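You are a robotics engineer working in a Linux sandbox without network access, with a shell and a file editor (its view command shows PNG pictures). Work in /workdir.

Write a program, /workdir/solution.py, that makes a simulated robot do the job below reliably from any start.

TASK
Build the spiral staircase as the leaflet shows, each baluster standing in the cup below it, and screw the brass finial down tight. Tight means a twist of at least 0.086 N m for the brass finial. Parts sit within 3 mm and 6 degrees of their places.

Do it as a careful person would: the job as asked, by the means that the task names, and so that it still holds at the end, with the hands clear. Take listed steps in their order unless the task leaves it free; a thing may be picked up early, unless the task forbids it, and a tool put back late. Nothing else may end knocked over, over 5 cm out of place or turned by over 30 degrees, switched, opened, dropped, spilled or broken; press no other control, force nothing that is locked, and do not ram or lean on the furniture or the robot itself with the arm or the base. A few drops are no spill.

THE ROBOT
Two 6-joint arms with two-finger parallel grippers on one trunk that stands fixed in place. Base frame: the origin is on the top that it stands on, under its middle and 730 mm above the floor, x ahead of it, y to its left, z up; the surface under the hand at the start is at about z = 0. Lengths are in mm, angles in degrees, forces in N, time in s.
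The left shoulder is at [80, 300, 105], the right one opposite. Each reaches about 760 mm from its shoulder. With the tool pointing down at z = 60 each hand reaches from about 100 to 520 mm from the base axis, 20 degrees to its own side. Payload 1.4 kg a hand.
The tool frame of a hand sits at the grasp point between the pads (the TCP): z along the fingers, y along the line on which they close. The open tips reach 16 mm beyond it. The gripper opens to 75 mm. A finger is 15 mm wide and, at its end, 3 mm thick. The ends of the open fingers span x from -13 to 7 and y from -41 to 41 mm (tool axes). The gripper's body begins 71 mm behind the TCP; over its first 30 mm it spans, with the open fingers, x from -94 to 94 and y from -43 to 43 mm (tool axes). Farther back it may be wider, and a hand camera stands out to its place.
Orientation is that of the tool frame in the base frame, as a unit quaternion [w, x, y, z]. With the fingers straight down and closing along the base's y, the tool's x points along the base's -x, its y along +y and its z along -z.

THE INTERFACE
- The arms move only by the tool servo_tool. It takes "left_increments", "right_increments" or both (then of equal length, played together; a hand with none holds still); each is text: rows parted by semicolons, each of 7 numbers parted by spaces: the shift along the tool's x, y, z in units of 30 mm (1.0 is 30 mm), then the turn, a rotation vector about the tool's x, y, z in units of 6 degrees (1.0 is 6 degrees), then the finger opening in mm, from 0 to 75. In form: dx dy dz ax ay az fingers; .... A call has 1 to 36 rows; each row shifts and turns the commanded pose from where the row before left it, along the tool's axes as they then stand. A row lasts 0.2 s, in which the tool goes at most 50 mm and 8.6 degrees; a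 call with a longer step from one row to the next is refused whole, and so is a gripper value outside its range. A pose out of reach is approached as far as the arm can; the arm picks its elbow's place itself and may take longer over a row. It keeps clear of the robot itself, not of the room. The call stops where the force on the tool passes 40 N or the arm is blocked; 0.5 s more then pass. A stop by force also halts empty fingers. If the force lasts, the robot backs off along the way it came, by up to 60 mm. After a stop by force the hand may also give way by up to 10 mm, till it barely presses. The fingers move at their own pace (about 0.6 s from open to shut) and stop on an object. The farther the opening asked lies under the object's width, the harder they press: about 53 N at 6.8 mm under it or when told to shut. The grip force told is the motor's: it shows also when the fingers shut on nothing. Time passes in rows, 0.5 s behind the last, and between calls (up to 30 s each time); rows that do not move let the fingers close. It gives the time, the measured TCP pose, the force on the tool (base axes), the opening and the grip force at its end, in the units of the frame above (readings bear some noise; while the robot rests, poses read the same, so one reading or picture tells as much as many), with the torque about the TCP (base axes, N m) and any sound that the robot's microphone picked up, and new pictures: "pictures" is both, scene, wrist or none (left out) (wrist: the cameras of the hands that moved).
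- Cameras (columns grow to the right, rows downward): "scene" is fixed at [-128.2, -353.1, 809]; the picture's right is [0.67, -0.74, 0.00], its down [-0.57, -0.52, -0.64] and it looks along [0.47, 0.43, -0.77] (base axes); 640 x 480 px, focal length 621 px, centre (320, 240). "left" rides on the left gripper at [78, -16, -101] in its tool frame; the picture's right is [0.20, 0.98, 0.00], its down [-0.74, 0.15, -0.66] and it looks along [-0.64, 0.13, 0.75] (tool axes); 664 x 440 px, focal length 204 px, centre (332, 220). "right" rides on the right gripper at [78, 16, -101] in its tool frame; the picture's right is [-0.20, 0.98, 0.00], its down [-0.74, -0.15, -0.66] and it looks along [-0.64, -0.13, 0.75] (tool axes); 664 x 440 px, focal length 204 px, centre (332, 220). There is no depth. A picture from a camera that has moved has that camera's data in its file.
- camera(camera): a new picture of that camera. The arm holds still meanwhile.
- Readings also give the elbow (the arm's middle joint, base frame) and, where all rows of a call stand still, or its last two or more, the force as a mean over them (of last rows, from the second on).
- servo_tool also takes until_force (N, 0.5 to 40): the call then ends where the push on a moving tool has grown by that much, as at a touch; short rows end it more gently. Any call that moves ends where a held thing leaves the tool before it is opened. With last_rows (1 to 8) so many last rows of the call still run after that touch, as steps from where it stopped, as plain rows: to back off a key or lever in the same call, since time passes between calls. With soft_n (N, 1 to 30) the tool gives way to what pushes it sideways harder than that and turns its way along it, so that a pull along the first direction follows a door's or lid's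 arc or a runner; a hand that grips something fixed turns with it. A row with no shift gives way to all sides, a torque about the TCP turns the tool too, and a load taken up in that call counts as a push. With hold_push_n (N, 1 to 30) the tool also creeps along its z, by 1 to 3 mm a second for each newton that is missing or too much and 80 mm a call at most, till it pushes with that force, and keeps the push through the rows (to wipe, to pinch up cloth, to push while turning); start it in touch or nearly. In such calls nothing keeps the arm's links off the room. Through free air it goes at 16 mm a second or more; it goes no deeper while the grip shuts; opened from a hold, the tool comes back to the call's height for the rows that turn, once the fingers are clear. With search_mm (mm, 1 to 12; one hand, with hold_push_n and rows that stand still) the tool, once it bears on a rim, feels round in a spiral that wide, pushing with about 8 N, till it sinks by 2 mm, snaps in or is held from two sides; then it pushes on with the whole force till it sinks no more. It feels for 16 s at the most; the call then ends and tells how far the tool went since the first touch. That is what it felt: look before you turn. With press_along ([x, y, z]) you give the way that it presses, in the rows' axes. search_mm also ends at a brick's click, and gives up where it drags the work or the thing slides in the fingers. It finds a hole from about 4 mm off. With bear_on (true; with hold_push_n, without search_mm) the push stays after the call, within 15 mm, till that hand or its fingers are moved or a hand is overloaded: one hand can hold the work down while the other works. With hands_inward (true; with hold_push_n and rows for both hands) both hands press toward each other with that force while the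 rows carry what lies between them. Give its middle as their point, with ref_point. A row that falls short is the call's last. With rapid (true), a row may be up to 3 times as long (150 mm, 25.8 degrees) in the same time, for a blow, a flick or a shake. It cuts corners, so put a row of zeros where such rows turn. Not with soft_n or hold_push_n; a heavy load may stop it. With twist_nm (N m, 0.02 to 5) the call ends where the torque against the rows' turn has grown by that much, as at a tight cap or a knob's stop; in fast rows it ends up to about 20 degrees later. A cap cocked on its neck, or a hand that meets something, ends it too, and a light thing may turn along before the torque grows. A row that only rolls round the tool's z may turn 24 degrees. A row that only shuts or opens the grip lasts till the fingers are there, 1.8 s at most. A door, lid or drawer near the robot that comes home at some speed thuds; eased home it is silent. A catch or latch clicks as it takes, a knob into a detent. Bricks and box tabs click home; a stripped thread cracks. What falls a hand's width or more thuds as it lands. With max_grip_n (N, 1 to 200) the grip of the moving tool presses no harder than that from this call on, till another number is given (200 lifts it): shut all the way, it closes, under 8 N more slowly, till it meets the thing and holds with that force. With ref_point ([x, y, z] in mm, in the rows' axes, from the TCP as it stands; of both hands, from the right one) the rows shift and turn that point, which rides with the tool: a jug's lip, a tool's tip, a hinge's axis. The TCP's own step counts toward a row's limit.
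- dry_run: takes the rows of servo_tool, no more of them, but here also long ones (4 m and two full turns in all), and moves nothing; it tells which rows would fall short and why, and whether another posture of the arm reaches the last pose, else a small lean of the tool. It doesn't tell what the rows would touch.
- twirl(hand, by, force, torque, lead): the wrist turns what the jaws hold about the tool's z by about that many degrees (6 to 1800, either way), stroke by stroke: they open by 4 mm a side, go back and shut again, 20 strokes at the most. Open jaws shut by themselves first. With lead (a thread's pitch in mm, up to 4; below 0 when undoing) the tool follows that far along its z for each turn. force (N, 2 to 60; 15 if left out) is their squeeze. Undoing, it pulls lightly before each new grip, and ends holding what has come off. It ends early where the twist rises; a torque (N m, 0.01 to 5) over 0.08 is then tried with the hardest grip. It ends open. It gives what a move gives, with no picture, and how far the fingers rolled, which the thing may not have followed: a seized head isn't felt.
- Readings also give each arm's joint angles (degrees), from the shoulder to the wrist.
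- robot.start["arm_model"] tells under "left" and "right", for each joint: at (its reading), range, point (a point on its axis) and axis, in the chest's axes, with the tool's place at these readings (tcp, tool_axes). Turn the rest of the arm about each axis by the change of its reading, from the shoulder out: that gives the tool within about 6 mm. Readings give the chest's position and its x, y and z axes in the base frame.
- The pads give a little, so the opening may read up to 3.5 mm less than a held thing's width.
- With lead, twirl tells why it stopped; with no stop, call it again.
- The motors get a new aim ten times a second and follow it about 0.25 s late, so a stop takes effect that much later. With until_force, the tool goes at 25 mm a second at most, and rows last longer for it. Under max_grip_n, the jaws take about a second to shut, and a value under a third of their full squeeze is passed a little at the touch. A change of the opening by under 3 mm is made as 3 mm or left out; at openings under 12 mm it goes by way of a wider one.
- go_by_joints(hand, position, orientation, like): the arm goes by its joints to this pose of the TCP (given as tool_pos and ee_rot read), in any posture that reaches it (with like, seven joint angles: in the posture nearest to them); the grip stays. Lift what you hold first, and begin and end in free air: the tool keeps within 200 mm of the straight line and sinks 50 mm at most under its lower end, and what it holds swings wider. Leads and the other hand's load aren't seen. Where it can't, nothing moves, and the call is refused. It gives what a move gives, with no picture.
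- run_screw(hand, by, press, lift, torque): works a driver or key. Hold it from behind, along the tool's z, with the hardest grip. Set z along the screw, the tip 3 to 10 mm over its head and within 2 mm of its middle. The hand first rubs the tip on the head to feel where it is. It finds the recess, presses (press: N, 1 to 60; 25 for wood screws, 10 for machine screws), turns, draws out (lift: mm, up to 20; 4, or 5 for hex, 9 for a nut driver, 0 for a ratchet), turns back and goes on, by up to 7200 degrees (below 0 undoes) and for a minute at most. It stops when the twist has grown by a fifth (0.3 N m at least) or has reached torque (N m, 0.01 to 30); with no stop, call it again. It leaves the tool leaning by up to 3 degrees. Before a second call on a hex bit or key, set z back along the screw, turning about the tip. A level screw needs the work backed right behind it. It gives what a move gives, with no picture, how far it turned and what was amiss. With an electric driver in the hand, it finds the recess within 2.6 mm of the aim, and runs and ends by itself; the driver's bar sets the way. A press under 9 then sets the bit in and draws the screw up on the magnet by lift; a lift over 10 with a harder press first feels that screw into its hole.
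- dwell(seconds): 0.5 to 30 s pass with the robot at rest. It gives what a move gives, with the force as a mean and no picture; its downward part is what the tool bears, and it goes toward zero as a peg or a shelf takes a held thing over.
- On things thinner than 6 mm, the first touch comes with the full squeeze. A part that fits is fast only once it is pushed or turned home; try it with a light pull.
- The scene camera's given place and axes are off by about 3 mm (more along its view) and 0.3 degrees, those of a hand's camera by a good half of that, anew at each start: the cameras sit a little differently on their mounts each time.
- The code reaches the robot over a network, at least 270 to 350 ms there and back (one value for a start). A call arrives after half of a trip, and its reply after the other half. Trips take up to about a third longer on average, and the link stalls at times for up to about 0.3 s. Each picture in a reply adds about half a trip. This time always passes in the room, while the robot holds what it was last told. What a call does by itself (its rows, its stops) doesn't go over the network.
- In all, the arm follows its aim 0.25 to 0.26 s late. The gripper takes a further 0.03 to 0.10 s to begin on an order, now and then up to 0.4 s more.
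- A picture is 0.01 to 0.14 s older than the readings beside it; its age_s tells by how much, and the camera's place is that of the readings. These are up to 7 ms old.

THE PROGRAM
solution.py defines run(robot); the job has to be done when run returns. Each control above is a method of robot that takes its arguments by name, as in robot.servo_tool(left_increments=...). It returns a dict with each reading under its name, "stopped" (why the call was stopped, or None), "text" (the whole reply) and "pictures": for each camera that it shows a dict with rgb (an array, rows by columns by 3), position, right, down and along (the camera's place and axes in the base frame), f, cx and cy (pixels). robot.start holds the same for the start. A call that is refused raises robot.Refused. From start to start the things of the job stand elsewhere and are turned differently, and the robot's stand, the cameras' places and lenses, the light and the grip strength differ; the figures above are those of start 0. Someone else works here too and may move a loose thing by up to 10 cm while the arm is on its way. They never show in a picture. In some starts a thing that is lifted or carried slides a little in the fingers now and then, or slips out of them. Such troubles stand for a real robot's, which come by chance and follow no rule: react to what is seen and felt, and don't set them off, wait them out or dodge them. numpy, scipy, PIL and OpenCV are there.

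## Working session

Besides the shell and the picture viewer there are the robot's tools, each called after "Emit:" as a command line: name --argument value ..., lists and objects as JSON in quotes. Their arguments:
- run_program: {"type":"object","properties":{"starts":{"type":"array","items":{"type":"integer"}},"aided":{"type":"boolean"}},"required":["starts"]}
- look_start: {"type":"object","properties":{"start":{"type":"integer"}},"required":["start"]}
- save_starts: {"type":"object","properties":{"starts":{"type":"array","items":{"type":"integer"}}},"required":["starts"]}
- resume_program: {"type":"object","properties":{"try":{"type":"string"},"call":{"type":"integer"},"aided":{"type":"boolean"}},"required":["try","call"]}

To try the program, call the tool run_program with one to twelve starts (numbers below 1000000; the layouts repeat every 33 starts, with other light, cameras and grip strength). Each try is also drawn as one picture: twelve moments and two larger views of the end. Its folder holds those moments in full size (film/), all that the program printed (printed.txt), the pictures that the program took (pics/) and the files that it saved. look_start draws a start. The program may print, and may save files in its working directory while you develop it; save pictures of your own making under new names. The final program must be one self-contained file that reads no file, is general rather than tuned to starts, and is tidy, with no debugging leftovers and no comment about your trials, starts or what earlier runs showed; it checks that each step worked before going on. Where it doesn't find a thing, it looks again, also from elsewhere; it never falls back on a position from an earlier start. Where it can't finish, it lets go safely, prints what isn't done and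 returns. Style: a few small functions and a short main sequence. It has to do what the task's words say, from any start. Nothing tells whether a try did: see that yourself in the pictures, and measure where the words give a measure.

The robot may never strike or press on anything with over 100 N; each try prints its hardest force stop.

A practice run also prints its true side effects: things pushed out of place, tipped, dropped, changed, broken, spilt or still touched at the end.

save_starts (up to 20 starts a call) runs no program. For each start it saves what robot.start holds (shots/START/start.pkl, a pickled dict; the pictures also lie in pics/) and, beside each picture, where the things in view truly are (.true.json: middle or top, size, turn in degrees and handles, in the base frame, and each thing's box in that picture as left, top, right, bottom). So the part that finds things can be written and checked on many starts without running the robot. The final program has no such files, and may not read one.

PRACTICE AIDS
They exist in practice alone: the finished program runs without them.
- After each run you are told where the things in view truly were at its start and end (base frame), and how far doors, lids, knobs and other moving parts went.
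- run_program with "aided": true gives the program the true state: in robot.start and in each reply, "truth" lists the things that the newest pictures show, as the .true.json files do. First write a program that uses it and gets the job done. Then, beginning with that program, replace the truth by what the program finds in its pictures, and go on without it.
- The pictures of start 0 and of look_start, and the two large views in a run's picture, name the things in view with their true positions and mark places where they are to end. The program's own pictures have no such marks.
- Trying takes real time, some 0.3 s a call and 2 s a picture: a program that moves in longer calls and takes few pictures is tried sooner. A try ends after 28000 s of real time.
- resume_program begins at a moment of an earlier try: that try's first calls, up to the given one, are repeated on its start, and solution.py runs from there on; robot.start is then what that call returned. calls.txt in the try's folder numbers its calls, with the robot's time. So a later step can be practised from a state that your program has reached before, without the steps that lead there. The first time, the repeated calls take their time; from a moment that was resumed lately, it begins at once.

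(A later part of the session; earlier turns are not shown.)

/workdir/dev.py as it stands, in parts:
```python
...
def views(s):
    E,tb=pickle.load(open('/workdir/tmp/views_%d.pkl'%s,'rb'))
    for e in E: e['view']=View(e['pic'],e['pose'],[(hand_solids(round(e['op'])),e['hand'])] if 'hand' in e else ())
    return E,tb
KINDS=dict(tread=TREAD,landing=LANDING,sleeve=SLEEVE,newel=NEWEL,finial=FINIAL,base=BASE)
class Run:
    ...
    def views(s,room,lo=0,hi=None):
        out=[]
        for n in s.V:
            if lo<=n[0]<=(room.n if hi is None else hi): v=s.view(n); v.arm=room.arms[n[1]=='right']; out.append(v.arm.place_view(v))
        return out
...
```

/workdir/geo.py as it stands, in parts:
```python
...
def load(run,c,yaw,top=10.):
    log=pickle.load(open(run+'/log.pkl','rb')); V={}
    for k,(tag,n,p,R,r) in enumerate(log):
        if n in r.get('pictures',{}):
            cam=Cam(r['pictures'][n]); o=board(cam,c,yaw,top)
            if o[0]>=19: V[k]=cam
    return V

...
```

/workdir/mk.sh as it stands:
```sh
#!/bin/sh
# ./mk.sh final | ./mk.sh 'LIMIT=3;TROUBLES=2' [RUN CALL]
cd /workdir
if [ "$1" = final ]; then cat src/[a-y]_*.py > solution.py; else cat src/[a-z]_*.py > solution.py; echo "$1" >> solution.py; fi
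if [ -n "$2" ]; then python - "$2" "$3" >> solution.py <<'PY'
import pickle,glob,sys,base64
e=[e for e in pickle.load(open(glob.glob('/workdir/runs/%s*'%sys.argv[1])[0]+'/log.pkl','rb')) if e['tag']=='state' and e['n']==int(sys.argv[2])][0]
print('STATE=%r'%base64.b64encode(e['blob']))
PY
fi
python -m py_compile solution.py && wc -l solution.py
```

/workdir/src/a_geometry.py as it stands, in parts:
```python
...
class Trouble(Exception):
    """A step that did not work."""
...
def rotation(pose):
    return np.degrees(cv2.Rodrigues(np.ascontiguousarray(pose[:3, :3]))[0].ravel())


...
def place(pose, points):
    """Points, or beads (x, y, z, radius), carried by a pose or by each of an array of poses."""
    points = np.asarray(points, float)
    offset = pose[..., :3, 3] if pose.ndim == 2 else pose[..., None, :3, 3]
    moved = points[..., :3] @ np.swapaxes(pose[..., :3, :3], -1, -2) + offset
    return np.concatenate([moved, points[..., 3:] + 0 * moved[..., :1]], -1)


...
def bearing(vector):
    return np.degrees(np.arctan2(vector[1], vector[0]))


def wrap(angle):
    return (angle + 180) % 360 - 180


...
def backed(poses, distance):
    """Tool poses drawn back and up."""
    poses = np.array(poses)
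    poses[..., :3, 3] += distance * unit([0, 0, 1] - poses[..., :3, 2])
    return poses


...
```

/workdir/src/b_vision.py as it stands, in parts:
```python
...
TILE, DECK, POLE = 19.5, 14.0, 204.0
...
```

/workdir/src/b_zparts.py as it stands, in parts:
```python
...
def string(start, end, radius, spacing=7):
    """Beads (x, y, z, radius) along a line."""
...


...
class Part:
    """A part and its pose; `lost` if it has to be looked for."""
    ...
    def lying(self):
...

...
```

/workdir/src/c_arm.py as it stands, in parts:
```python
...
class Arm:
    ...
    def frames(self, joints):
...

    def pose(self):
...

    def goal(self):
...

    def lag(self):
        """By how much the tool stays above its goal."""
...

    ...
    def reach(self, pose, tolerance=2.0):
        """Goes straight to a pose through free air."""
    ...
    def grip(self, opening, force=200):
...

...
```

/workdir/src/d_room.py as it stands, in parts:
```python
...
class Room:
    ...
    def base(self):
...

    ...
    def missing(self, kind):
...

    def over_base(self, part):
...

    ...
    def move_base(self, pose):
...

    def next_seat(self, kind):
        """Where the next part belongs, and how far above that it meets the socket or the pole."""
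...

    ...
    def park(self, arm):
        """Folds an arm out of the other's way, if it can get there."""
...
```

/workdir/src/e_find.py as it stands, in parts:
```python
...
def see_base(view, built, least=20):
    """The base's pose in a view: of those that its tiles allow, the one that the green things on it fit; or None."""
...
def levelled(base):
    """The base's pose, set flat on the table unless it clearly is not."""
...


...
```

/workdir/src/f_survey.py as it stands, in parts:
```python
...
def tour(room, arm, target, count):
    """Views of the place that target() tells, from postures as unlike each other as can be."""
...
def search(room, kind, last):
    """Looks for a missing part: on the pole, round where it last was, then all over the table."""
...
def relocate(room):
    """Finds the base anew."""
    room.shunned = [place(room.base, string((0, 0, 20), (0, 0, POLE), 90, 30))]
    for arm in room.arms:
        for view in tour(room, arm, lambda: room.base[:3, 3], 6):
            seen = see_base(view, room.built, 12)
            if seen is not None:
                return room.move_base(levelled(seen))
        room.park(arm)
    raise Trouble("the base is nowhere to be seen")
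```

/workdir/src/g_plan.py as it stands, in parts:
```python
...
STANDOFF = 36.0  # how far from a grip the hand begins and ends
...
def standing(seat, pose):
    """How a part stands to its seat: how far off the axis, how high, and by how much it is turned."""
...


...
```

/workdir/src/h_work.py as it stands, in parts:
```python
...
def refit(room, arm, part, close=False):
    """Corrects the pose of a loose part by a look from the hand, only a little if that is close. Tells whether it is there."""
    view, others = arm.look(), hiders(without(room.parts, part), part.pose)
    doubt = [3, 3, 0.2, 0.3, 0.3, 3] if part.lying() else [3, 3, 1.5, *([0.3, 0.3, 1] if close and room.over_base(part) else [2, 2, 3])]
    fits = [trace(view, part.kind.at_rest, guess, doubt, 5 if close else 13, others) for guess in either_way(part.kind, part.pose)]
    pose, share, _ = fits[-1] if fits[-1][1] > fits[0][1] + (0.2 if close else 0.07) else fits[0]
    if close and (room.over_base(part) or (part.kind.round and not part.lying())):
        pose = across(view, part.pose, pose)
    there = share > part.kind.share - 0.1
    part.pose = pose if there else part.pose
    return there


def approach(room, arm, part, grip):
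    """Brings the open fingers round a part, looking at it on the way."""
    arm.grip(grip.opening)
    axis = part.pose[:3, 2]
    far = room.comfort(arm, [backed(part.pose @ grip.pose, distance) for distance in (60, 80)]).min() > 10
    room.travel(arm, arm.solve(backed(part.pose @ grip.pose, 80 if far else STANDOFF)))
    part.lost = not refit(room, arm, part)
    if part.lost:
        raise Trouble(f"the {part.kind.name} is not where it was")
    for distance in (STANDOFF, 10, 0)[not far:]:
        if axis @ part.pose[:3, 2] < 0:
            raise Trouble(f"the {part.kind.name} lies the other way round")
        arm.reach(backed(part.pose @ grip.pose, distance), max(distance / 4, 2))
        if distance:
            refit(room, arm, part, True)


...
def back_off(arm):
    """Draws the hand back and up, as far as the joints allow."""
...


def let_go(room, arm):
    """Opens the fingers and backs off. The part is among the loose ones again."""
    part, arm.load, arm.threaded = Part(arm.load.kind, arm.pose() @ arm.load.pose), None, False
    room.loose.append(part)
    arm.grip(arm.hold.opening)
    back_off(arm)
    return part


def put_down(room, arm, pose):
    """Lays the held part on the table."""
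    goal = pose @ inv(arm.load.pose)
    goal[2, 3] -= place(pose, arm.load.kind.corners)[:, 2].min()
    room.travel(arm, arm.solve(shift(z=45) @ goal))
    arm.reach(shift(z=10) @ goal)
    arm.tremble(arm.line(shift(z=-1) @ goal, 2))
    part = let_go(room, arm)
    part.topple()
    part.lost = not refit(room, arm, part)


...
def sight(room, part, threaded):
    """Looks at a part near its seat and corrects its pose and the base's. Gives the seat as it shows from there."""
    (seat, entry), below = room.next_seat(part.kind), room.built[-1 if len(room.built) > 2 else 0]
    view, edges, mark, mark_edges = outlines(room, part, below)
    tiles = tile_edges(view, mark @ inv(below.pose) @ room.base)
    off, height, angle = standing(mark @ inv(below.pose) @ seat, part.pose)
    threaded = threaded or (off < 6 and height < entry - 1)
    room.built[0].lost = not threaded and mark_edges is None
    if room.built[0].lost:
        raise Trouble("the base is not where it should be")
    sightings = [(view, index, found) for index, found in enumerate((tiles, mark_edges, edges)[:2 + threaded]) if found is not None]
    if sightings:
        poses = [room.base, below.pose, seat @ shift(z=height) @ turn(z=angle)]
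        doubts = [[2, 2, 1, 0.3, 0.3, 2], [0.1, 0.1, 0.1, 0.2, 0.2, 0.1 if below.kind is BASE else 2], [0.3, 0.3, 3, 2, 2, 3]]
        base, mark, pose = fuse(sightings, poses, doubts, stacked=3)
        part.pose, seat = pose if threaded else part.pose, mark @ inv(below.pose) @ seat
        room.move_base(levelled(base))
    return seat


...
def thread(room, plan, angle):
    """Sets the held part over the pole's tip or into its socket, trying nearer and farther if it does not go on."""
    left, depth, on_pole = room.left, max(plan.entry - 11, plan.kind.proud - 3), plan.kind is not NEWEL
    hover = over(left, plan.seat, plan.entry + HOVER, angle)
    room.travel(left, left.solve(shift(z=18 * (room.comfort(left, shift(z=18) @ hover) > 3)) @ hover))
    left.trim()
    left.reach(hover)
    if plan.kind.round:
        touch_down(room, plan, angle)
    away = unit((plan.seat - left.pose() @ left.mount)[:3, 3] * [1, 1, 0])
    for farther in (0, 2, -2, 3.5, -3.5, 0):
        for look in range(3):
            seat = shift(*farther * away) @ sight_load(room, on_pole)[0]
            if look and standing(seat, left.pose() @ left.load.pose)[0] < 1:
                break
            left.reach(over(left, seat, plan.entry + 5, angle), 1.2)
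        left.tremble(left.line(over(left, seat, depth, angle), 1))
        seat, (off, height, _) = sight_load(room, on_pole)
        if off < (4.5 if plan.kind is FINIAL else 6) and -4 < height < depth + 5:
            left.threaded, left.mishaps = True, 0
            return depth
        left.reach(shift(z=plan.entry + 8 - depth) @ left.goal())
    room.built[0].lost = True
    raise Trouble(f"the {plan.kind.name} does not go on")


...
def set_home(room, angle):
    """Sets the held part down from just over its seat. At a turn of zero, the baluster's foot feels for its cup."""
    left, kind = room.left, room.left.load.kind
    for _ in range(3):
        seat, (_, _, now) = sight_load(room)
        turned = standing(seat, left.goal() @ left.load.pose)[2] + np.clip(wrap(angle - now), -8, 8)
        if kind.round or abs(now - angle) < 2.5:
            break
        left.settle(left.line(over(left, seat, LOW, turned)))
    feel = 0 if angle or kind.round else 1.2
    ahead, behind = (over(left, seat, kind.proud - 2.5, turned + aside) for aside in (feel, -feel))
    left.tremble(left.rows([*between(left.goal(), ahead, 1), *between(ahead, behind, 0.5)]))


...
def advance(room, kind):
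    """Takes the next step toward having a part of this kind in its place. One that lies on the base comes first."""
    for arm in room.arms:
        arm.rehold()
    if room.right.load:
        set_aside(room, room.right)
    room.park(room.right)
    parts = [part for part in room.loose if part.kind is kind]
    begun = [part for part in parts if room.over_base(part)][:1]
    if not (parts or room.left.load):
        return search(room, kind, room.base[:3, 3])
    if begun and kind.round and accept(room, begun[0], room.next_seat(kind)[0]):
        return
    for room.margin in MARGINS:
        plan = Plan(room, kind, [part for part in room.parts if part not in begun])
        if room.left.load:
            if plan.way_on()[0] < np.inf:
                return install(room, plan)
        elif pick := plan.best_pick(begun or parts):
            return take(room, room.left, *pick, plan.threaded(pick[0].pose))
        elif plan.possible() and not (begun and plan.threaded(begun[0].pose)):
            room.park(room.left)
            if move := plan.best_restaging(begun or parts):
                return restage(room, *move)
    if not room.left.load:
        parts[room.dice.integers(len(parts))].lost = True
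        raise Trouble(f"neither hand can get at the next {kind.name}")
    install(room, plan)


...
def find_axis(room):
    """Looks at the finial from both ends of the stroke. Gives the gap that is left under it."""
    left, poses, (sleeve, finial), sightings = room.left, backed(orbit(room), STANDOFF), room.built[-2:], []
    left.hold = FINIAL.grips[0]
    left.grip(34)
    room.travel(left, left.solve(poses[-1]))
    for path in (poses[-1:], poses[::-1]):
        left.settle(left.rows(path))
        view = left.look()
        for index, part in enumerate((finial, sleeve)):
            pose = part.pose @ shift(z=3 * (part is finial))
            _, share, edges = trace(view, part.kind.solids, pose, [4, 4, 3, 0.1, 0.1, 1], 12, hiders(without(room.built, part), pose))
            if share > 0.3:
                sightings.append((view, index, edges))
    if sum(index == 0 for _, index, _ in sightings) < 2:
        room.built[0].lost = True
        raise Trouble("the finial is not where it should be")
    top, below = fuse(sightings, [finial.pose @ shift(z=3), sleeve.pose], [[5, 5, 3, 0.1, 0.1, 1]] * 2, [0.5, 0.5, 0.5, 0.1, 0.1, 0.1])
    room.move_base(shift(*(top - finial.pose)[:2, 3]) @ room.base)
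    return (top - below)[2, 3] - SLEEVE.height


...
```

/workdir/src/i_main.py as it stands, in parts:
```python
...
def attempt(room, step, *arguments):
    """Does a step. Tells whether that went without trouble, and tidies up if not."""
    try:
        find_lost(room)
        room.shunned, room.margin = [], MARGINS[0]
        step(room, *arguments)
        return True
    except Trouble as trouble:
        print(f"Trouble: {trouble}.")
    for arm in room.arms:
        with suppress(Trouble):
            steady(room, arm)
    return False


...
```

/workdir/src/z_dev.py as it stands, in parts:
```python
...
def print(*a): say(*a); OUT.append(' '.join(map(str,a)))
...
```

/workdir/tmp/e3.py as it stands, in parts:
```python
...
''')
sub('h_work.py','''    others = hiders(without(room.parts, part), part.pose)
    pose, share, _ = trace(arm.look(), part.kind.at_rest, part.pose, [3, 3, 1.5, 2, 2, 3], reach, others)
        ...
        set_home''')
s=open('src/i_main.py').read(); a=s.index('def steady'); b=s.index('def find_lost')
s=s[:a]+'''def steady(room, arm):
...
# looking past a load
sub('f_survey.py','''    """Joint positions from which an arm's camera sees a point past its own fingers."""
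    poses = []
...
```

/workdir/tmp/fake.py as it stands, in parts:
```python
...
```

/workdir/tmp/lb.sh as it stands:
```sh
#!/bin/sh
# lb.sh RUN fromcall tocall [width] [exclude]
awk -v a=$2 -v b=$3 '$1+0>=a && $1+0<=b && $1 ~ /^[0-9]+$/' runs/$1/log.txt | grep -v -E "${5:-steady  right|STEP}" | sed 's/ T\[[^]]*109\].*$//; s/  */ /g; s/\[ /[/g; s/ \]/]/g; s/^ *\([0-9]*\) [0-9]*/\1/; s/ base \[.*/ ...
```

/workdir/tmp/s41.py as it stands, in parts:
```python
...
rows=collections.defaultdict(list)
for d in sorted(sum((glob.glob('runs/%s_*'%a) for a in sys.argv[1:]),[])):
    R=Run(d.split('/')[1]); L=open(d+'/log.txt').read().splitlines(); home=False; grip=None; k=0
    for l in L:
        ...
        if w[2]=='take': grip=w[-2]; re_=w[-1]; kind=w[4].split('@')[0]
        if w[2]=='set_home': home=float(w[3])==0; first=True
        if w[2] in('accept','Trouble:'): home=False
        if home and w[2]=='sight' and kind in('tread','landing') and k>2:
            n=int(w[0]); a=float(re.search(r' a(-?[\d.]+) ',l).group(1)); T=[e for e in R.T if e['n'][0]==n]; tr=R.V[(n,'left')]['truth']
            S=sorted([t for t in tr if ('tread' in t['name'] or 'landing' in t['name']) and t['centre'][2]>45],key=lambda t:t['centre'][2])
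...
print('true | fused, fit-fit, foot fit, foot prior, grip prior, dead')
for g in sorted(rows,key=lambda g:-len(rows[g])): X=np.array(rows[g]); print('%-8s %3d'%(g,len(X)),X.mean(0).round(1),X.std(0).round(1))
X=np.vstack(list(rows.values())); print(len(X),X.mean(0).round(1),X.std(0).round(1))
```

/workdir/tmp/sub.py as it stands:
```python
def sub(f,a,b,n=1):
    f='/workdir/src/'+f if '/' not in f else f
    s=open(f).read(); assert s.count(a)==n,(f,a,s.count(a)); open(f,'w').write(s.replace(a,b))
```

```bash
cd /workdir; export OMP_NUM_THREADS=1; cat > tmp/s42.py <<'EOF'
from dev import *
import re,collections
rows=collections.defaultdict(list)
for d in sorted(sum((glob.glob('runs/%s_*'%a) for a in sys.argv[1:]),[])):
    R=Run(d.split('/')[1]); L=open(d+'/log.txt').read().splitlines(); home=False; grip=None; k=0; rests=[e for e in R.L if e['tag']=='rest' and e['arm']=='left']
    for l in L:
        w=l.split()
        if len(w)<3: continue
        if w[2]=='STEP': k=int(w[3]); sn=int(w[0])
        if w[2]=='take': grip=w[-2]; re_=w[-1]; kind=w[4].split('@')[0]; tn=sn; trouble=False
        if w[2]=='took': took=int(w[0])
        if w[2]=='set_home': home=float(w[3])==0; first=True
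        if w[2] in('accept','Trouble:'): home=False
        if home and w[2]=='sight' and kind in('tread','landing') and k>2 and re_=='True':
            n=int(w[0]); a=float(re.search(r' a(-?[\d.]+) ',l).group(1)); tr=R.V[(n,'left')]['truth']
            S=sorted([t for t in tr if ('tread' in t['name'] or 'landing' in t['name']) and t['centre'][2]>45],key=lambda t:t['centre'][2])
            if len(S)<2: continue
            true=wrap(S[-1]['yaw']-S[-2]['yaw']-30)
            room=R.room(tn); seat=room.next_seat(KINDS[kind])[0]; part=[p for p in room.loose if room.over_base(p)][0]; a0=standing(seat,part.pose)[2]
            e=[e for e in rests if tn<e['n']<=took and not e['load']][-1]; h0=room.left.frames(e['q'])[-1]; h1=R.V[(n,'left')]['hand']
            g=[g for g in KINDS[kind].grips]; 
            pt=(0,0,10*grip.startswith('b')); b=lambda h:bearing(place(inv(seat),place(h,pt)))
            est=a0+wrap(b(h1)-b(h0))
            if abs(true)<15: rows[kind[0]+re.sub('/.*','',grip)].append([a0,true,a-true,est-true])
            if grip.startswith('78'): print(d[5:],n,grip,'%.1f'%a0,true,'%.1f %.1f'%(a-true,est-true),end=' | ' if len(rows['t78'])%3 else '\n')
print()
for g in sorted(rows,key=lambda g:-len(rows[g])): X=np.array(rows[g]); print('%-8s %3d'%(g,len(X)),X.mean(0).round(1),X.std(0).round(1))
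EOF
python tmp/s42.py 037 040 | cut -c1-160
```

```text
037_start11 307 78/70 2.6 1.0 -5.0 -2.5 | 037_start11 309 78/70 2.6 5.0 -5.9 -4.3 | 037_start11 328 78/60 6.6 5.0 0.7 -3.9
037_start11 330 78/60 6.6 6.0 -4.9 -9.0 | 037_start11 353 78/70 2.1 2.0 -1.7 -10.1 | 037_start12 264 78/-10 36.6 0.0 -0.0 -0.2
037_start12 417 78/60 26.0 0.0 -1.2 -0.2 | 037_start12 534 78/60 5.5 1.0 -2.0 -4.5 | 037_start13 352 78/60 65.1 -1.0 -3.5 0.7
037_start13 354 78/60 65.1 3.0 -4.5 -0.3 | 037_start13 374 78/60 4.4 1.0 -5.0 -2.6 | 037_start13 376 78/60 4.4 5.0 -3.2 -3.3
037_start13 397 78/20 3.7 1.0 -1.2 -2.0 | 037_start13 512 78/60 35.4 -2.0 -5.0 0.1 | 037_start13 514 78/60 35.4 5.0 -0.9 0.2
037_start13 516 78/60 35.4 1.0 -2.4 0.3 | 037_start15 321 78/50 4.0 1.0 -2.8 0.2 | 037_start17 313 78/70 3.1 2.0 1.0 -5.2
037_start17 315 78/70 3.1 -4.0 4.8 -7.2 | 037_start17 335 78/50 -4.6 1.0 -2.2 -0.5 | Traceback (most recent call last):
  File "/workdir/tmp/s42.py", line 20, in <module>
    e=[e for e in rests if tn<e['n']<=took and not e['load']][-1]; h0=room.left.frames(e['q'])[-1]; h1=R.V[(n,'left')]['hand']
      ~~~~~~~~~~~~~~~~~~~~~~~~~~~~~~~~~~~~~~~~~~~~~~~~~~~~~~~^^^^
IndexError: list index out of range
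```

```bash
cd /workdir; export OMP_NUM_THREADS=1; sed -i "s/if home and w\[2\]=='sight' and kind in('tread','landing') and k>2 and re_=='True':/if home and w[2]=='sight' and kind in('tread','landing') and k>2 and re_=='True' and took>tn:/" tmp/s42.py; python tmp/s42.py 040 | cut -c1-160; sh tmp/lb.sh 037_start11 291 357 150 | grep -v STEP
```

```text
040_start21 330 78/70 2.9 2.0 -5.0 -2.3 | 040_start21 332 78/70 2.9 5.0 -5.0 -3.8 | 040_start21 352 78/50 6.6 0.0 -3.2 -0.1
040_start21 354 78/50 6.6 3.0 -2.6 -0.4 | 040_start21 375 78/70 2.9 0.0 -5.4 -1.6 | 040_start21 377 78/70 2.9 6.0 -5.5 -2.8
040_start21 396 78/50 6.5 -1.0 -1.0 1.0 | 040_start4 324 78/40 4.1 0.0 -1.8 3.4 | 040_start4 452 78/60 2.6 0.0 -0.9 -1.4
040_start7 366 78/60 36.1 -2.0 -1.5 1.3 | 040_start7 368 78/60 36.1 1.0 0.0 0.4 | 040_start9 370 78/60 26.0 -1.0 -0.5 2.3

t78       12 [11.3  1.1 -2.7 -0.3] [12.7  2.4  2.   2. ]
tb-65     10 [85.3  1.4  0.1 -0.3] [29.1  1.6  0.7  2.3]
tb-80      6 [85.5  1.8  0.2  0.7] [19.3  1.9  0.8  1. ]
t-102      4 [94.1 -0.5  0.8  3. ] [46.5  0.9  0.2  2.3]
l-90       2 [78.6 -0.5  0.1 -0.8] [7.6 0.5 0.6 1.3]
th-30      2 [54.2  0.5  2.8 41.7] [0.  2.5 0.1 0.2]
tb-50      1 [121.3   1.    0.   -5.2] [0. 0. 0. 0.]
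tb-95      1 [79.9  2.   0.4 -0.1] [0. 0. 0. 0.]
291 accept False [0 0 0] [-1 -1 2] tread [424 108 104] y-50 T[422 106 103] y-50 t2 Lt0.91 Lt0.93
291 take left tread@[400 126 67] 78/70 True
295 refit True tread [424 108 104] y-50 T[422 106 103] y-50 t2 lag[0 -0 -4] Lt0.88
297 refit True tread [423 107 104] y-50 T[422 106 103] y-50 t2 lag[0 1 -2] Lt0.79
299 refit True tread [424 109 103] y-49 T[422 106 103] y-50 t2 lag[-1 2 0] Lt0.83
304 took hand[0 0 -0][0 -0 -1] w3 Lt0.83
304 lower [400 125 65] [[5 1]
306 lags 1 way [[5.0, 1], [7.0, 0]]
306 set_home 0.0
307 sight [-0 -0 7] a-4 hand[0 1 -0][0 -0 -5] w3 lag[-1 -0 0] Lt0.87 Lt0.73
309 sight [0 -0 4] a-0 hand[0 1 -0][0 -0 -6] w3 lag[-0 -1 -2] Lt0.75 Lt0.80
313 accept False [-0 -0 -0] [0 1 6] tread [425 108 102] y-46 T[424 106 101] y-46 t2 Lt0.84 Lt0.82
313 take left tread@[400 126 66] 78/60 True
317 refit True tread [426 108 102] y-46 T[424 106 101] y-46 t2 lag[-0 0 2] Lt0.91
319 refit True tread [425 108 102] y-46 T[424 106 101] y-46 t2 lag[0 0 -4] Lt0.84
321 refit True tread [425 108 102] y-45 T[424 106 101] y-46 t2 lag[-0 0 -2] Lt0.88
325 took hand[0 -0 0][-0 -0 0] w3 Lt0.84
325 lower [399 125 65] ..
327 lags -4 way [[10.0, 7], [7.0, 0]]
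327 set_home 0.0
328 sight [0 0 1] a5 hand[0 -2 0][-2 0 2] w3 lag[1 1 -1] Lt0.67 Lt0.45
330 sight [0 -0 5] a1 hand[-0 -7 2][-0 0 3] w3 lag[3 1 -5] Lt0.65 Lt0.28
334 accept False [0 -0 -0] [-0 -2 1] tread [422 107 104] y-51 T[425 108 101] y-41 t2 Lt0.69 Lt0.79
334 take left tread@[400 125 67] 78/70 True
338 refit True tread [427 111 101] y-43 T[425 108 101] y-41 t2 lag[0 -0 -3] Lt0.90
340 refit True tread [427 111 102] y-41 T[425 108 101] y-41 t2 lag[-0 0 -1] Lt0.86
344 refit True tread [426 110 103] y-41 T[425 108 101] y-41 t2 lag[1 -0 -0] Lt0.87
349 took hand[0 -4 -0][-1 -0 -0] w3 Lt0.72
349 lower [399 125 65] ..
352 lags -3 -2 way [[10.0, 12], [7.0, 0]]
352 set_home 0.0
353 sight [-0 0 4] a0 hand[-0 -1 -0][-2 0 -0] w3 lag[-0 -0 -1] Lt0.68 Lt0.77
357 accept True [-0 0 -0] [1 2 -0] tread [422 105 101] y-53 T[422 103 101] y-53 t2 Lt0.78 Lt0.90
357 take left tread@[135 38 3] -102/40 False
```

```bash
cd /workdir; export OMP_NUM_THREADS=1; cat > tmp/s43.py <<'EOF'
from dev import *
import re,collections
rows=collections.defaultdict(list)
for d in sorted(sum((glob.glob('runs/%s_*'%a) for a in sys.argv[1:]),[])):
    R=Run(d.split('/')[1]); L=open(d+'/log.txt').read().splitlines(); home=False; grip=None; k=0; cur=None
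    for l in L:
        w=l.split()
        if len(w)<3: continue
        if w[2]=='STEP': k=int(w[3])
        if w[2]=='take': grip=w[-2]; re_=w[-1]; kind=w[4].split('@')[0]
        if w[2]=='set_home': home=float(w[3])==0; cur=None
        if w[2]=='accept' and cur: cur.append(w[3][0]); cur=None
        if w[2] in('accept','Trouble:'): home=False
        if home and w[2]=='sight' and kind in('tread','landing') and k>2:
            home=False
            n=int(w[0]); a=float(re.search(r' a(-?[\d.]+) ',l).group(1)); tr=R.V[(n,'left')]['truth']
            S=sorted([t for t in tr if ('tread' in t['name'] or 'landing' in t['name']) and t['centre'][2]>45],key=lambda t:t['centre'][2])
            if len(S)<2: continue
            true=wrap(S[-1]['yaw']-S[-2]['yaw']-30); cur=[round(a),int(true),grip.split('/')[1]]; rows[kind[0]+re.sub('/.*','',grip)+re_[0]].append(cur)
for g in sorted(rows,key=lambda g:-len(rows[g])): print(g,len(rows[g]),' '.join('%d>%d%s'%(x[0],x[1],'' if x[-1]=='T' else '!') for x in sorted(rows[g]) if abs(x[0])>=2 or abs(x[1])>=2 or x[-1]!='T'))
EOF
python tmp/s43.py 037 040 | cut -c1-300
```

```text
t78F 72 -5>-2 -5>-1! -4>-1! -4>-1! -4>0 -4>1 -3>-1! -3>0! -3>0 -2>-2 -2>-2 -2>-2 -2>-1 -2>-1 -2>-1 -2>-1 -2>-1 -2>-1 -2>-1 -2>0 -2>0! -2>0! -2>0 -2>0 -1>-2 -1>-2 -1>1! 0>2 1>2 1>2 1>3! 2>1 2>2 8>-46!
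t78T 26 -7>-2 -5>-1 -5>0! -4>-2 -4>-1! -4>1! -4>1! -3>-1 -3>0! -3>2! -2>-2 -2>-1 -2>-1 -2>0 -2>1 -1>4! 0>2 3>2! 6>5!
tb-65T 14 1>2 2>2 2>3 2>4 3>3 3>3 3>3 3>3 5>5
t-102T 9 -3>-3 1>1! 2>1
tb-80T 9 -4>-4 -3>-3 2>1 2>2 4>5
l-90T 7 
t-102F 5 
l-63F 4 
tb-95T 4 2>1 2>2 3>3 8>8
l-23F 3 
l-90F 3 
tb-50T 2 
th-15T 1 -3>-2
th30T 1 2>2
th-30T 1 6>3
l-36F 1 
tb-65F 1 4>3!
```

```bash
cd /workdir; export OMP_NUM_THREADS=1; cat > tmp/s44.py <<'EOF'
import glob,re,collections,sys,numpy as np
rows=collections.defaultdict(list)
for d in sorted(sum((glob.glob('runs/%s_*'%a) for a in sys.argv[1:]),[])):
    L=open(d+'/log.txt').read().splitlines(); ctx=None; pend=[]
    for l in L:
        w=l.split()
        if len(w)<3: continue
        if w[2] in('take','put_down','steady'): ctx=w[2]; i=0; pend=[]
        if w[2]=='refit' and ctx:
            s=max(map(float,re.findall(r'[LR][a-z](\d\.\d\d)',l)[-(2 if w[4]=='finial' else 1):])); key=(w[4],ctx,min(i,1)); i+=1
            if ctx=='take': pend.append((key,s))
            else: rows[key+('',)].append(s)
        if w[2] in('took','Trouble:'):
            for key,s in pend: rows[key+(w[2],)].append(s)
            pend=[]; ctx=None
for k in sorted(rows): print(k,len(rows[k]),np.sort(rows[k])[:16])
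EOF
python tmp/s44.py 037 040 | cut -c1-160
```

```text
('finial', 'put_down', 0, '') 8 [0.62 0.62 0.69 0.71 0.75 0.75 0.76 0.77]
('finial', 'steady', 0, '') 7 [0.   0.   0.17 0.2  0.36 0.38 0.86]
('finial', 'take', 0, 'Trouble:') 17 [0.   0.1  0.12 0.23 0.27 0.29 0.38 0.39 0.48 0.51 0.52 0.54 0.67 0.68
 0.73 0.79]
('finial', 'take', 0, 'took') 26 [0.54 0.57 0.57 0.61 0.62 0.64 0.65 0.72 0.72 0.73 0.74 0.74 0.75 0.76
 0.76 0.76]
('finial', 'take', 1, 'Trouble:') 18 [0.   0.   0.   0.29 0.34 0.37 0.37 0.39 0.46 0.54 0.69 0.71 0.74 0.81
 0.82 0.82]
('finial', 'take', 1, 'took') 48 [0.52 0.58 0.63 0.64 0.64 0.65 0.66 0.66 0.68 0.68 0.69 0.69 0.69 0.7
 0.7  0.7 ]
('landing', 'put_down', 0, '') 4 [0.82 0.87 0.92 0.96]
('landing', 'steady', 0, '') 2 [0.87 0.89]
('landing', 'steady', 1, '') 5 [0.9  0.94 0.94 0.95 0.97]
('landing', 'take', 0, 'took') 33 [0.81 0.82 0.83 0.85 0.85 0.86 0.86 0.87 0.89 0.9  0.92 0.92 0.92 0.92
 0.92 0.94]
('landing', 'take', 1, 'took') 52 [0.73 0.75 0.79 0.8  0.81 0.82 0.82 0.83 0.83 0.83 0.84 0.84 0.85 0.85
 0.86 0.86]
('newel', 'put_down', 0, '') 10 [0.53 0.58 0.6  0.6  0.6  0.63 0.64 0.65 0.65 0.82]
('newel', 'take', 0, 'Trouble:') 3 [0.   0.58 0.6 ]
('newel', 'take', 0, 'took') 31 [0.53 0.6  0.6  0.62 0.64 0.65 0.66 0.73 0.73 0.76 0.79 0.79 0.82 0.82
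 0.84 0.87]
('newel', 'take', 1, 'Trouble:') 4 [0.58 0.58 0.63 0.69]
('newel', 'take', 1, 'took') 61 [0.45 0.5  0.52 0.56 0.56 0.6  0.62 0.65 0.65 0.66 0.67 0.67 0.7  0.72
 0.74 0.75]
('sleeve', 'put_down', 0, '') 1 [0.81]
('sleeve', 'steady', 0, '') 1 [0.21]
('sleeve', 'take', 0, 'Trouble:') 1 [0.36]
('sleeve', 'take', 0, 'took') 19 [0.62 0.82 0.82 0.84 0.85 0.86 0.86 0.86 0.86 0.88 0.88 0.88 0.89 0.91
 0.91 0.91]
('sleeve', 'take', 1, 'took') 37 [0.61 0.76 0.8  0.82 0.82 0.83 0.83 0.84 0.84 0.85 0.86 0.86 0.86 0.87
 0.87 0.88]
('tread', 'put_down', 0, '') 44 [0.7  0.73 0.73 0.75 0.77 0.77 0.78 0.78 0.81 0.83 0.83 0.83 0.84 0.84
 0.85 0.85]
('tread', 'steady', 0, '') 9 [0.   0.21 0.26 0.43 0.49 0.53 0.54 0.58 0.87]
('tread', 'take', 0, 'Trouble:') 17 [0.33 0.41 0.49 0.49 0.6  0.62 0.63 0.67 0.76 0.78 0.79 0.83 0.84 0.85
 0.86 0.87]
('tread', 'take', 0, 'took') 270 [0.67 0.71 0.71 0.71 0.72 0.72 0.72 0.72 0.72 0.73 0.74 0.74 0.74 0.74
 0.74 0.75]
('tread', 'take', 1, 'Trouble:') 24 [0.39 0.46 0.46 0.5  0.58 0.59 0.69 0.73 0.75 0.77 0.77 0.78 0.78 0.79
 0.79 0.8 ]
('tread', 'take', 1, 'took') 476 [0.5  0.52 0.52 0.55 0.59 0.61 0.62 0.63 0.64 0.64 0.65 0.66 0.66 0.66
 0.67 0.67]
```

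```bash
cd /workdir; cat > tmp/e1.py <<'EOF'
exec(open('/workdir/tmp/sub.py').read())
sub('h_work.py','there = share > part.kind.share - 0.1','there = share > (0.46 if part.kind.round else 0.63)')
sub('h_work.py','''    part.lost = not refit(room, arm, part)
    if part.lost:
        raise Trouble(f"the {part.kind.name} is not where it was")
    for distance in (STANDOFF, 10, 0)[not far:]:
        if axis @ part.pose[:3, 2] < 0:
            raise Trouble(f"the {part.kind.name} lies the other way round")
        arm.reach(backed(part.pose @ grip.pose, distance), max(distance / 4, 2))
        if distance:
            refit(room, arm, part, True)
''','''    part.lost = True  # unless all goes well from here on
    if not refit(room, arm, part):
        raise Trouble(f"the {part.kind.name} is not where it was")
    for distance in (STANDOFF, 10, 0)[not far:]:
        if axis @ part.pose[:3, 2] < 0:
            part.lost = False
            raise Trouble(f"the {part.kind.name} lies the other way round")
        arm.reach(backed(part.pose @ grip.pose, distance), max(distance / 4, 2))
        if distance:
            refit(room, arm, part, True)
    if arm.lag() > 6 and not part.lying():
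        back_off(arm)
        raise Trouble(f"the fingers do not get round the {part.kind.name}")
''')
sub('h_work.py','''The part is among the loose ones again."""
    part, arm.load, arm.threaded = Part(arm.load.kind, arm.pose() @ arm.load.pose), None, False''','''The part is among the loose ones again, and lost until it has been seen."""
    part, arm.load, arm.threaded = Part(arm.load.kind, arm.pose() @ arm.load.pose, lost=True), None, False''')
sub('h_work.py','''    room.built[0].lost = not threaded and mark_edges is None
    if room.built[0].lost:
''','''    if not threaded and mark_edges is None:
''')
sub('h_work.py','''    room.built[0].lost = True
    raise Trouble(f"the {plan.kind.name} does not go on")''','''    raise Trouble(f"the {plan.kind.name} does not go on")''')
sub('h_work.py','''        room.built[0].lost = True
        raise Trouble("the finial is not where it should be")''','''        raise Trouble("the finial is not where it should be")''')
sub('h_work.py','''    if not (parts or room.left.load):
        return search(room, kind, room.base[:3, 3])
''','''    if room.missing(kind) and not room.left.load and not (parts and room.failures[kind] > 2):
        room.failures[kind] += 1
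        return search(room, kind, room.base[:3, 3])
''')
sub('h_work.py','''    left, kind = room.left, room.left.load.kind
    for _ in range(3):''','''    left, kind = room.left, room.left.load.kind
    least = -8.5 if left.hold.pose[1, 2] > 0.5 else -2.5  # seen from behind, the turn shows too small
    for _ in range(3):''')
sub('h_work.py','''        if kind.round or abs(now - angle) < 2.5:
            break
''','''        if kind.round or least < now - angle < 2.5:
            break
''')
sub('i_main.py','''        part = let_go(room, arm)
        part.lost = not refit(room, arm, part)
''','''        let_go(room, arm)
''')
sub('i_main.py','''    if room.built[0].lost:
        relocate(room)
''','''    if room.built[0].lost and not room.left.threaded:
        relocate(room)
''')
sub('i_main.py','''        print(f"Trouble: {trouble}.")
''','''        print(f"Trouble: {trouble}.")
    room.built[0].lost = True
''')
sub('f_survey.py','''    """Finds the base anew."""
    room.shunned = [place(room.base, string((0, 0, 20), (0, 0, POLE), 90, 30))]
    for arm in room.arms:
        for view in tour(room, arm, lambda: room.base[:3, 3], 6):
            seen = see_base(view, room.built, 12)
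            if seen is not None:
                return room.move_base(levelled(seen))
        room.park(arm)
''','''    """Finds the base anew: a view has to agree with where it was, or with another view."""
    room.shunned, known = [place(room.base, string((0, 0, 20), (0, 0, POLE), 90, 30))], [room.base]
    for arm in room.arms:
        for seen in (see_base(view, room.built, 12) for view in tour(room, arm, lambda: room.base[:3, 3], 6)):
            if seen is not None:
                if any(norm((seen - pose)[:2, 3]) < 6 and norm(rotation(inv(pose) @ seen)) < 5 for pose in known):
                    room.move_base(levelled(seen))
                    return room.park(room.right)
                known.append(seen)
        room.park(arm)
''')
EOF
python tmp/e1.py; grep -n "turned" src/h_work.py | cut -c1-170
```

```text
25:    """Fits the held part's outline, also where the part has slid or turned in the fingers."""
159:        raise Trouble(f"the {part.kind.name} has turned in the fingers")
294:        turned = standing(seat, left.goal() @ left.load.pose)[2] + np.clip(wrap(angle - now), -8, 8)
297:        left.settle(left.line(over(left, seat, LOW, turned)))
299:    ahead, behind = (over(left, seat, kind.proud - 2.5, turned + aside) for aside in (feel, -feel))
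```

```bash
cd /workdir; cat > tmp/e1.py <<'EOF'
exec(open('/workdir/tmp/sub.py').read())
sub('h_work.py','''    least = -8.5 if left.hold.pose[1, 2] > 0.5 else -2.5  # seen from behind, the turn shows too small
''','''    most = 0.7 if left.hold.pose[1, 2] > 0.5 else 8  # seen from behind, the turn shows smaller than it is
''')
sub('h_work.py','''        turned = standing(seat, left.goal() @ left.load.pose)[2] + np.clip(wrap(angle - now), -8, 8)
        if kind.round or least < now - angle < 2.5:
''','''        by = np.clip(wrap(angle - now), -8, most)
        turned = standing(seat, left.goal() @ left.load.pose)[2] + by
        if kind.round or abs(by) < 2.5:
''')
EOF
python tmp/e1.py; cat tmp/plan.py; cat tmp/replay.py; ./mk.sh 'LIMIT=99;TROUBLES=12'; export OMP_NUM_THREADS=1; python tmp/fake.py 0 2>&1 | tail -3 | cut -c1-200
```

```text
exec(open('dev.py').read())
CEN={'stair tread':(TREAD,(29.5,6.4,36.5)),'stair landing':(LANDING,(29.5,21,36.5)),'pole sleeve':(SLEEVE,(0,0,28)),'newel post':(NEWEL,(0,0,34)),'brass finial':(FINIAL,(0,0,17))}
def alltruth(s):
    T={}
    for f in glob.glob(f'shots/{s}/pics/*.true.json'):
        for t in json.load(open(f))['things']: T[t['name'],tuple(t['centre'])]=t
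    return list(T.values())
def true_room(s):
    class R: start=pickle.load(open(f'shots/{s}/start.pkl','rb'))
    room=Room(R); T=alltruth(s); b=[t for t in T if t['name']=='tiled stair base'][0]
    room.built=[Part(BASE,shift(*b['centre'][:2],DECK)@turn(z=b['yaw']))]
    sl=[t for t in T if 'sleeve' in t['name'] or 'newel' in t['name']]
    x0,y0=(sl[0]['centre'][0],sl[0]['centre'][1]+50*('newel' in sl[0]['name'])) if sl else (242,{6:120,25:320}[s])
    for t in T:
        if t['name'] in CEN:
            k,c=CEN[t['name']]
            if k.round: P=turn(z=t['yaw'] if k is not FINIAL else (s*97)%360)@turn(y=t['tilt'])
            else:
                r=rotation(k.rests[1]); P=turn(*unit(r)*t['tilt']); P=turn(z=t['yaw']-bearing(P[:3,0]))@P
            room.loose.append(Part(k,shift(*t['centre'])@P@shift(*-np.array(c))))
    e=y0-322; room.walls=[[(0,-1,0,y0+345)],[(-1,0,.2,x0+283),(0,-1,0,y0-140),(0,0,1,-275)],[(0,1,0,-(e-15)),(0,0,1,-88),(-1,0,0,x0+160)],[(-1,0,.2,x0+283),(0,1,0,-(e-25))],[(0,1,0,-e),(0,0,1,-20),(-1,0,0,x0-30)],[(0,1,0,-(e-150)),(0,0,1,-155),(-1,0,0,x0-30)]]
    for a in room.arms: a.aim=a.solve(tool(a.root+polar(180,20*a.side*(a.side<0),250),20*a.side*(a.side<0),35))
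    return room
def gname(g): return '~'*(g.held is not g)+gname0(g.held)
def gname0(g): return '%s%.0f/%.0f'%('h' if g.width==17.7 else 'e' if g.width==28.4 else 'b' if g.cost else '',bearing(-g.pose[:3,0]) if abs(g.pose[2,2])>.99 else bearing(g.pose[:3,1])-90,np.degrees(np.arctan2(-g.pose[2,0],-g.pose[2,2])))
if __name__=='__main__' and len(sys.argv)>1:
  for s in map(int,sys.argv[1:]):
    room=true_room(s); t0=time.time(); out=[]
    for kind in (NEWEL,*[TREAD]*7,LANDING,SLEEVE,FINIAL):
        parts=[p for p in room.loose if p.kind is kind]; note=''; pick=0
        for i in range(3*bool(parts)):
            pick=move=None
            for room.margin in MARGINS:
                plan=Plan(room,kind,room.parts); pick=plan.best_pick(parts)
                if pick: break
                move=plan.possible() and plan.best_restaging(parts)
                if move: break
            if room.margin<3: note+=' m%d'%room.margin
            if pick or not move: break
            arm,part,g,pose=move; note+=' S%s(%s)'%(arm.name[0],gname(g)); part.pose=pose
        if pick:
            part,g=pick; room.loose.remove(part); c,way=plan.way_down(g.held); d=0 if kind.round else way[-1,1]; note+=' %s d%d c%d'%(gname(g),d,c)
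            for _ in range(4):
                if d:
                    part.pose=plan.seat@turn(z=d)
                    for room.margin in MARGINS:
                        plan=Plan(room,kind,room.parts); pk=plan.best_pick([part])
                        if pk: break
                    if room.margin<3: note+=' m%d'%room.margin
                    if not pk: note+='>FAIL'; break
                    g=pk[1]; d=plan.way_down(g,part.pose)[1][-1,1]; note+='>%s d%d'%(gname(g),d)
        elif pick is None: note+=' FAIL %s'%[p.middle()[:2].round() for p in parts]; room.loose.remove(parts[0])
        else: note+=' -'
        room.built.append(Part(kind,room.next_seat(kind)[0])); out.append(kind.name[:2]+note)
    print(s,round(time.time()-t0),'|'.join(out),flush=True)
from dev import *
def replay(name,upto=999):
    "the room after the survey's calibration, from a run's pictures"
    R=Run(name); room=Room.__new__(Room); room.dice=np.random.default_rng(0); room.margin=3; room.failures=Counter(); room.shunned=[]; room.loose=[]; room.built=[]; room.walls=[]; arms=[]
    for nm in ('left','right'):
        a=Arm.__new__(Arm); a.name=nm; a.side=1 if nm=='left' else -1; a.root=np.array([60,300*a.side,0]); a.bias=np.zeros(6); a.stand=np.eye(4); a.load=a.hold=None; a.opening=20; a.mishaps=0
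        e=[R.V[n] for n in R.V if n[1]==nm][0]; a.mount=a.given_mount=inv(e['hand'])@e['pose']; a.aim=e['q']; arms.append(a)
    room.left,room.right=room.arms=tuple(arms)
    L=open(R.dir+'/log.txt').read().splitlines(); s1,s2=[int(l.split()[0]) for l in L if ' study ' in l]; s3=[int(l.split()[0]) for l in L if 'found; missing' in l][0]
    def vs(lo,hi):
        out=[]
        for n in R.V:
            if lo<=n[0]<=hi: v=R.view(n); v.arm=room.arms[n[1]=='right']; out.append(v.arm.place_view(v))
        return out
    views=vs(0,s1); base=next(s for v in views for s in [see_base(v,[])] if s is not None); room.built.append(Part(BASE,flat(base)))
    room.park=lambda a:None
    for arm,count,lo,hi in ((room.left,10,s1+1,s2),(room.right,5,s2+1,s3)):
        globals()['tour']=study.__globals__['tour']=lambda *a:iter(vs(lo,hi))
        study(room,arm,views,count)
    room.walls=find_walls([v.arm.place_view(v) for v in views],room.base)
    return R,room,views,vs(s3+1,upto)
2079 solution.py
  38     0 study  left .. 10
 102     0 Not done: the left camera does not make out the base.
```

```bash
cd /workdir; export OMP_NUM_THREADS=1; ls shots | tr '\n' ' '; (python tmp/plan.py $(seq 0 2 32) > tmp/planA.txt 2>&1 &); (python tmp/plan.py $(seq 1 2 31) > tmp/planB.txt 2>&1 &); cat > tmp/s45.py <<'EOF'
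from dev import *
import re
for d in sorted(glob.glob('runs/037_*')+glob.glob('runs/040_*')):
    R=Run(d.split('/')[1]); L=[l.split() for l in open(d+'/log.txt').read().splitlines()]; L=[w for w in L if len(w)>2]; k=0
    for i,w in enumerate(L):
        if w[2]=='STEP': k=int(w[3]); sn=int(w[0])
        if w[2]=='search' and k>5:
            n0=int(w[0]); n1=int(L[i+1][0]); room=R.room(sn); out=[]
            for v in R.views(room,n0+1,n1):
                s=see_base(v,room.built,12); out.append(v.n[1][0]+('-' if s is None else '%.0f/%.1f'%(norm((s-room.base)[:2,3]),norm(rotation(inv(s)@room.base)))))
            print(d[5:],k,*out,flush=True)
EOF
python tmp/s45.py | cut -c1-150
```

```text
0 1 10 11 12 13 14 15 16 17 18 19 2 20 21 22 23 24 25 26 27 28 29 3 30 31 32 4 5 6 7 8 9 037_start12 8 r- r- r- r- r-
037_start12 8 r- r- r- r- r-
037_start20 11 l- l- l- l- l-
037_start21 11 l2/1.4 l- l3/1.4 l- l-
037_start21 11 l33/31.4 l- l- l- l34/31.6
037_start21 11 l34/31.2 l- l- l34/31.5 l35/31.5
037_start21 11 l- l34/31.4 l- l34/31.4 l-
037_start21 11 l- l33/31.5 l- l34/31.5 l34/31.7
037_start5 10 l1/2.1 l- l- l2/1.8 l4/1.8
037_start5 10 l- l3/1.9 l- l- l2/2.1
037_start5 10 l- l- l- l2/2.0 l3/1.8
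037_start5 10 l- l3/2.1 l3/1.9 l- l1/2.0
037_start5 10 l- l- l2/2.1 l- l-
037_start5 10 l1/2.0 l3/2.0 l- l2/2.0 l2/1.8
037_start5 10 l- l- l- l2/1.9 l2/2.1
037_start5 10 l- l- l- l- l-
037_start6 8 r- r2/0.4 r- r- r-
037_start6 8 r- r- r- r- r1/0.4
037_start6 8 r- r1/0.3 r- r- r2/0.4
037_start6 8 r- r1/0.3 r- r- r-
037_start6 8 r- r- r- r2/0.3 r-
040_start0 11 l- l2/0.8 l3/0.6 l3/0.5 l-
040_start0 11 l- l- l2/0.7 l- l1/0.7
040_start0 11 l- l2/0.8 l- l2/0.5 l2/0.5
040_start0 11 l1/0.7 l3/0.5 l- l2/0.5 l2/0.8
040_start0 11 l- l- l- l2/0.5 l-
040_start0 11 l2/0.6 l- l1/0.7 l2/0.7 l2/0.5
040_start0 11 l- l- l2/0.4 l2/0.5 l1/0.7
040_start0 11 l- l- l2/0.6 l1/0.7 l-
040_start0 11 l- l- l2/0.6 l2/0.5 l3/0.6
040_start0 11 l- l2/0.6 l2/0.7 l3/0.6 l-
040_start1 7 l- l- l1/0.8 l2/0.3 l-
040_start11 11 l- l3/3.0 l- l4/3.0 l5/2.9
040_start2 8 l3/2.1 l2/2.1 l- l2/2.3 l2/2.2
040_start8 6 l- l13/8.2 l12/8.1 l12/8.1 l13/8.2
040_start8 6 l- l- l10/16.0 l- l11/16.0
040_start8 6 l- l- l10/16.2 l11/16.1 l-
040_start8 6 l- l- l- l21/20.0 l21/19.9
040_start9 8 r- r- r- r- r-
040_start9 8 r- r- r- r- r-
numpy/_core/fromnumeric.py:3860: RuntimeWarning: Mean of empty slice.
  return _methods._mean(a, axis=axis, dtype=dtype,
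numpy/_core/_methods.py:144: RuntimeWarning: invalid value encountered in divide
  ret = ret.dtype.type(ret / rcount)
```

```bash
cd /workdir; sleep 570; cat tmp/planA.txt tmp/planB.txt | wc -l
```

```text
30
```

```bash
cd /workdir; while pgrep -f tmp/plan.py >/dev/null; do sleep 5; done; cat tmp/planA.txt tmp/planB.txt | sort -n | python -c "
import sys,re
for l in sys.stdin:
    w=l.split(' ',2); P=w[2].strip().split('|')
    print(w[0],w[1],'S%d'%l.count(' S'),'re%d'%l.count('>'),[p[:60] for p in P if 'FAIL' in p or ' m' in p or p.endswith('-') or p.count('>')>1])
" | cut -c1-220
```

```text
0 43 S2 re5 ['tr 78/40 d190 c136>b-170/58 d125>b-80/58 d0', 'tr m1 Sr(e-12/40) -102/35 d0 c8', 'la 90/35 d165 c70>-203/40 d65>-90/35 d0']
1 65 S5 re7 ['tr 78/50 d200 c78>78/5 d130>-102/20 d0', 'tr m-1 Sr(h30/56) Sl(78/20) 78/60 d45 c66>b-170/58 d0', 'la -63/50 d180 c114>-23/70 d120>90/60 d95>-243/60 d0']
2 28 S2 re2 []
3 40 S4 re1 []
4 35 S3 re2 []
5 34 S5 re2 []
6 34 S2 re1 ['ne -', 'tr m-3 FAIL [array([633., -44.])]', 'sl -']
7 44 S3 re2 []
8 25 S2 re1 ['tr m1 Sl(b-90/-45) -102/35 d0 c2']
9 39 S3 re5 ['tr m1 Sr(b90/60) -102/35 d60 c65>b-95/58 d0', 'la -243/35 d150 c70>-203/40 d75>-90/35 d0']
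10 37 S2 re2 []
11 29 S2 re2 ['tr m1 Sr(b90/75) -102/35 d0 c2']
12 42 S5 re3 []
13 43 S4 re2 []
14 35 S2 re2 []
15 47 S3 re4 ['la 90/40 d165 c70>-203/40 d75>-90/35 d0']
16 33 S2 re2 ['tr m1 b-65/50 d0 c49']
17 26 S1 re3 ['tr -', 'la 90/40 d160 c70>-203/40 d75>-90/35 d0']
18 50 S5 re2 ['tr 78/35 d190 c141>-102/5 d135>b-65/58 d0']
19 64 S3 re4 ['tr m1 -102/40 d115 c195 m1>b-65/58 d20 m1>h0/62 d0']
20 48 S5 re2 ['la m1 Sl(b75/38) -23/50 d0 c0', 'fi m-1 Sl(~b-180/-120) b0/90 d0 c25']
21 35 S3 re3 ['tr -', 'la 90/40 d170 c70>-203/40 d85>-90/35 d0']
22 22 S0 re2 []
23 38 S3 re5 ['tr m1 Sr(~78/60) 78/40 d0 c1', 'la -216/50 d180 c71>-90/50 d110>-23/50 d0']
24 71 S3 re4 ['tr m1 Sl(-102/-10) m1 -102/35 d135 c97 m1>b-65/50 d0', 'la 90/40 d150 c70>-203/40 d65>-90/35 d0']
25 29 S2 re2 ['sl -']
26 44 S4 re3 []
27 31 S1 re3 ['tr m1 -102/40 d95 c174 m1>b-80/58 d35 m1>h0/62 d0', 'fi m-1 Sl(~b-180/-135) b0/105 d0 c25']
28 46 S3 re5 []
29 32 S1 re4 []
30 43 S2 re5 ['ne -', 'tr -102/35 d150 c130>b-65/50 d20>78/50 d0', 'fi m1 ~b0/60 d0 c27']
31 36 S4 re2 []
32 37 S4 re2 ['tr m1 Sl(b90/60) Sl(78/20) -102/35 d90 c65>b-65/68 d0']
```

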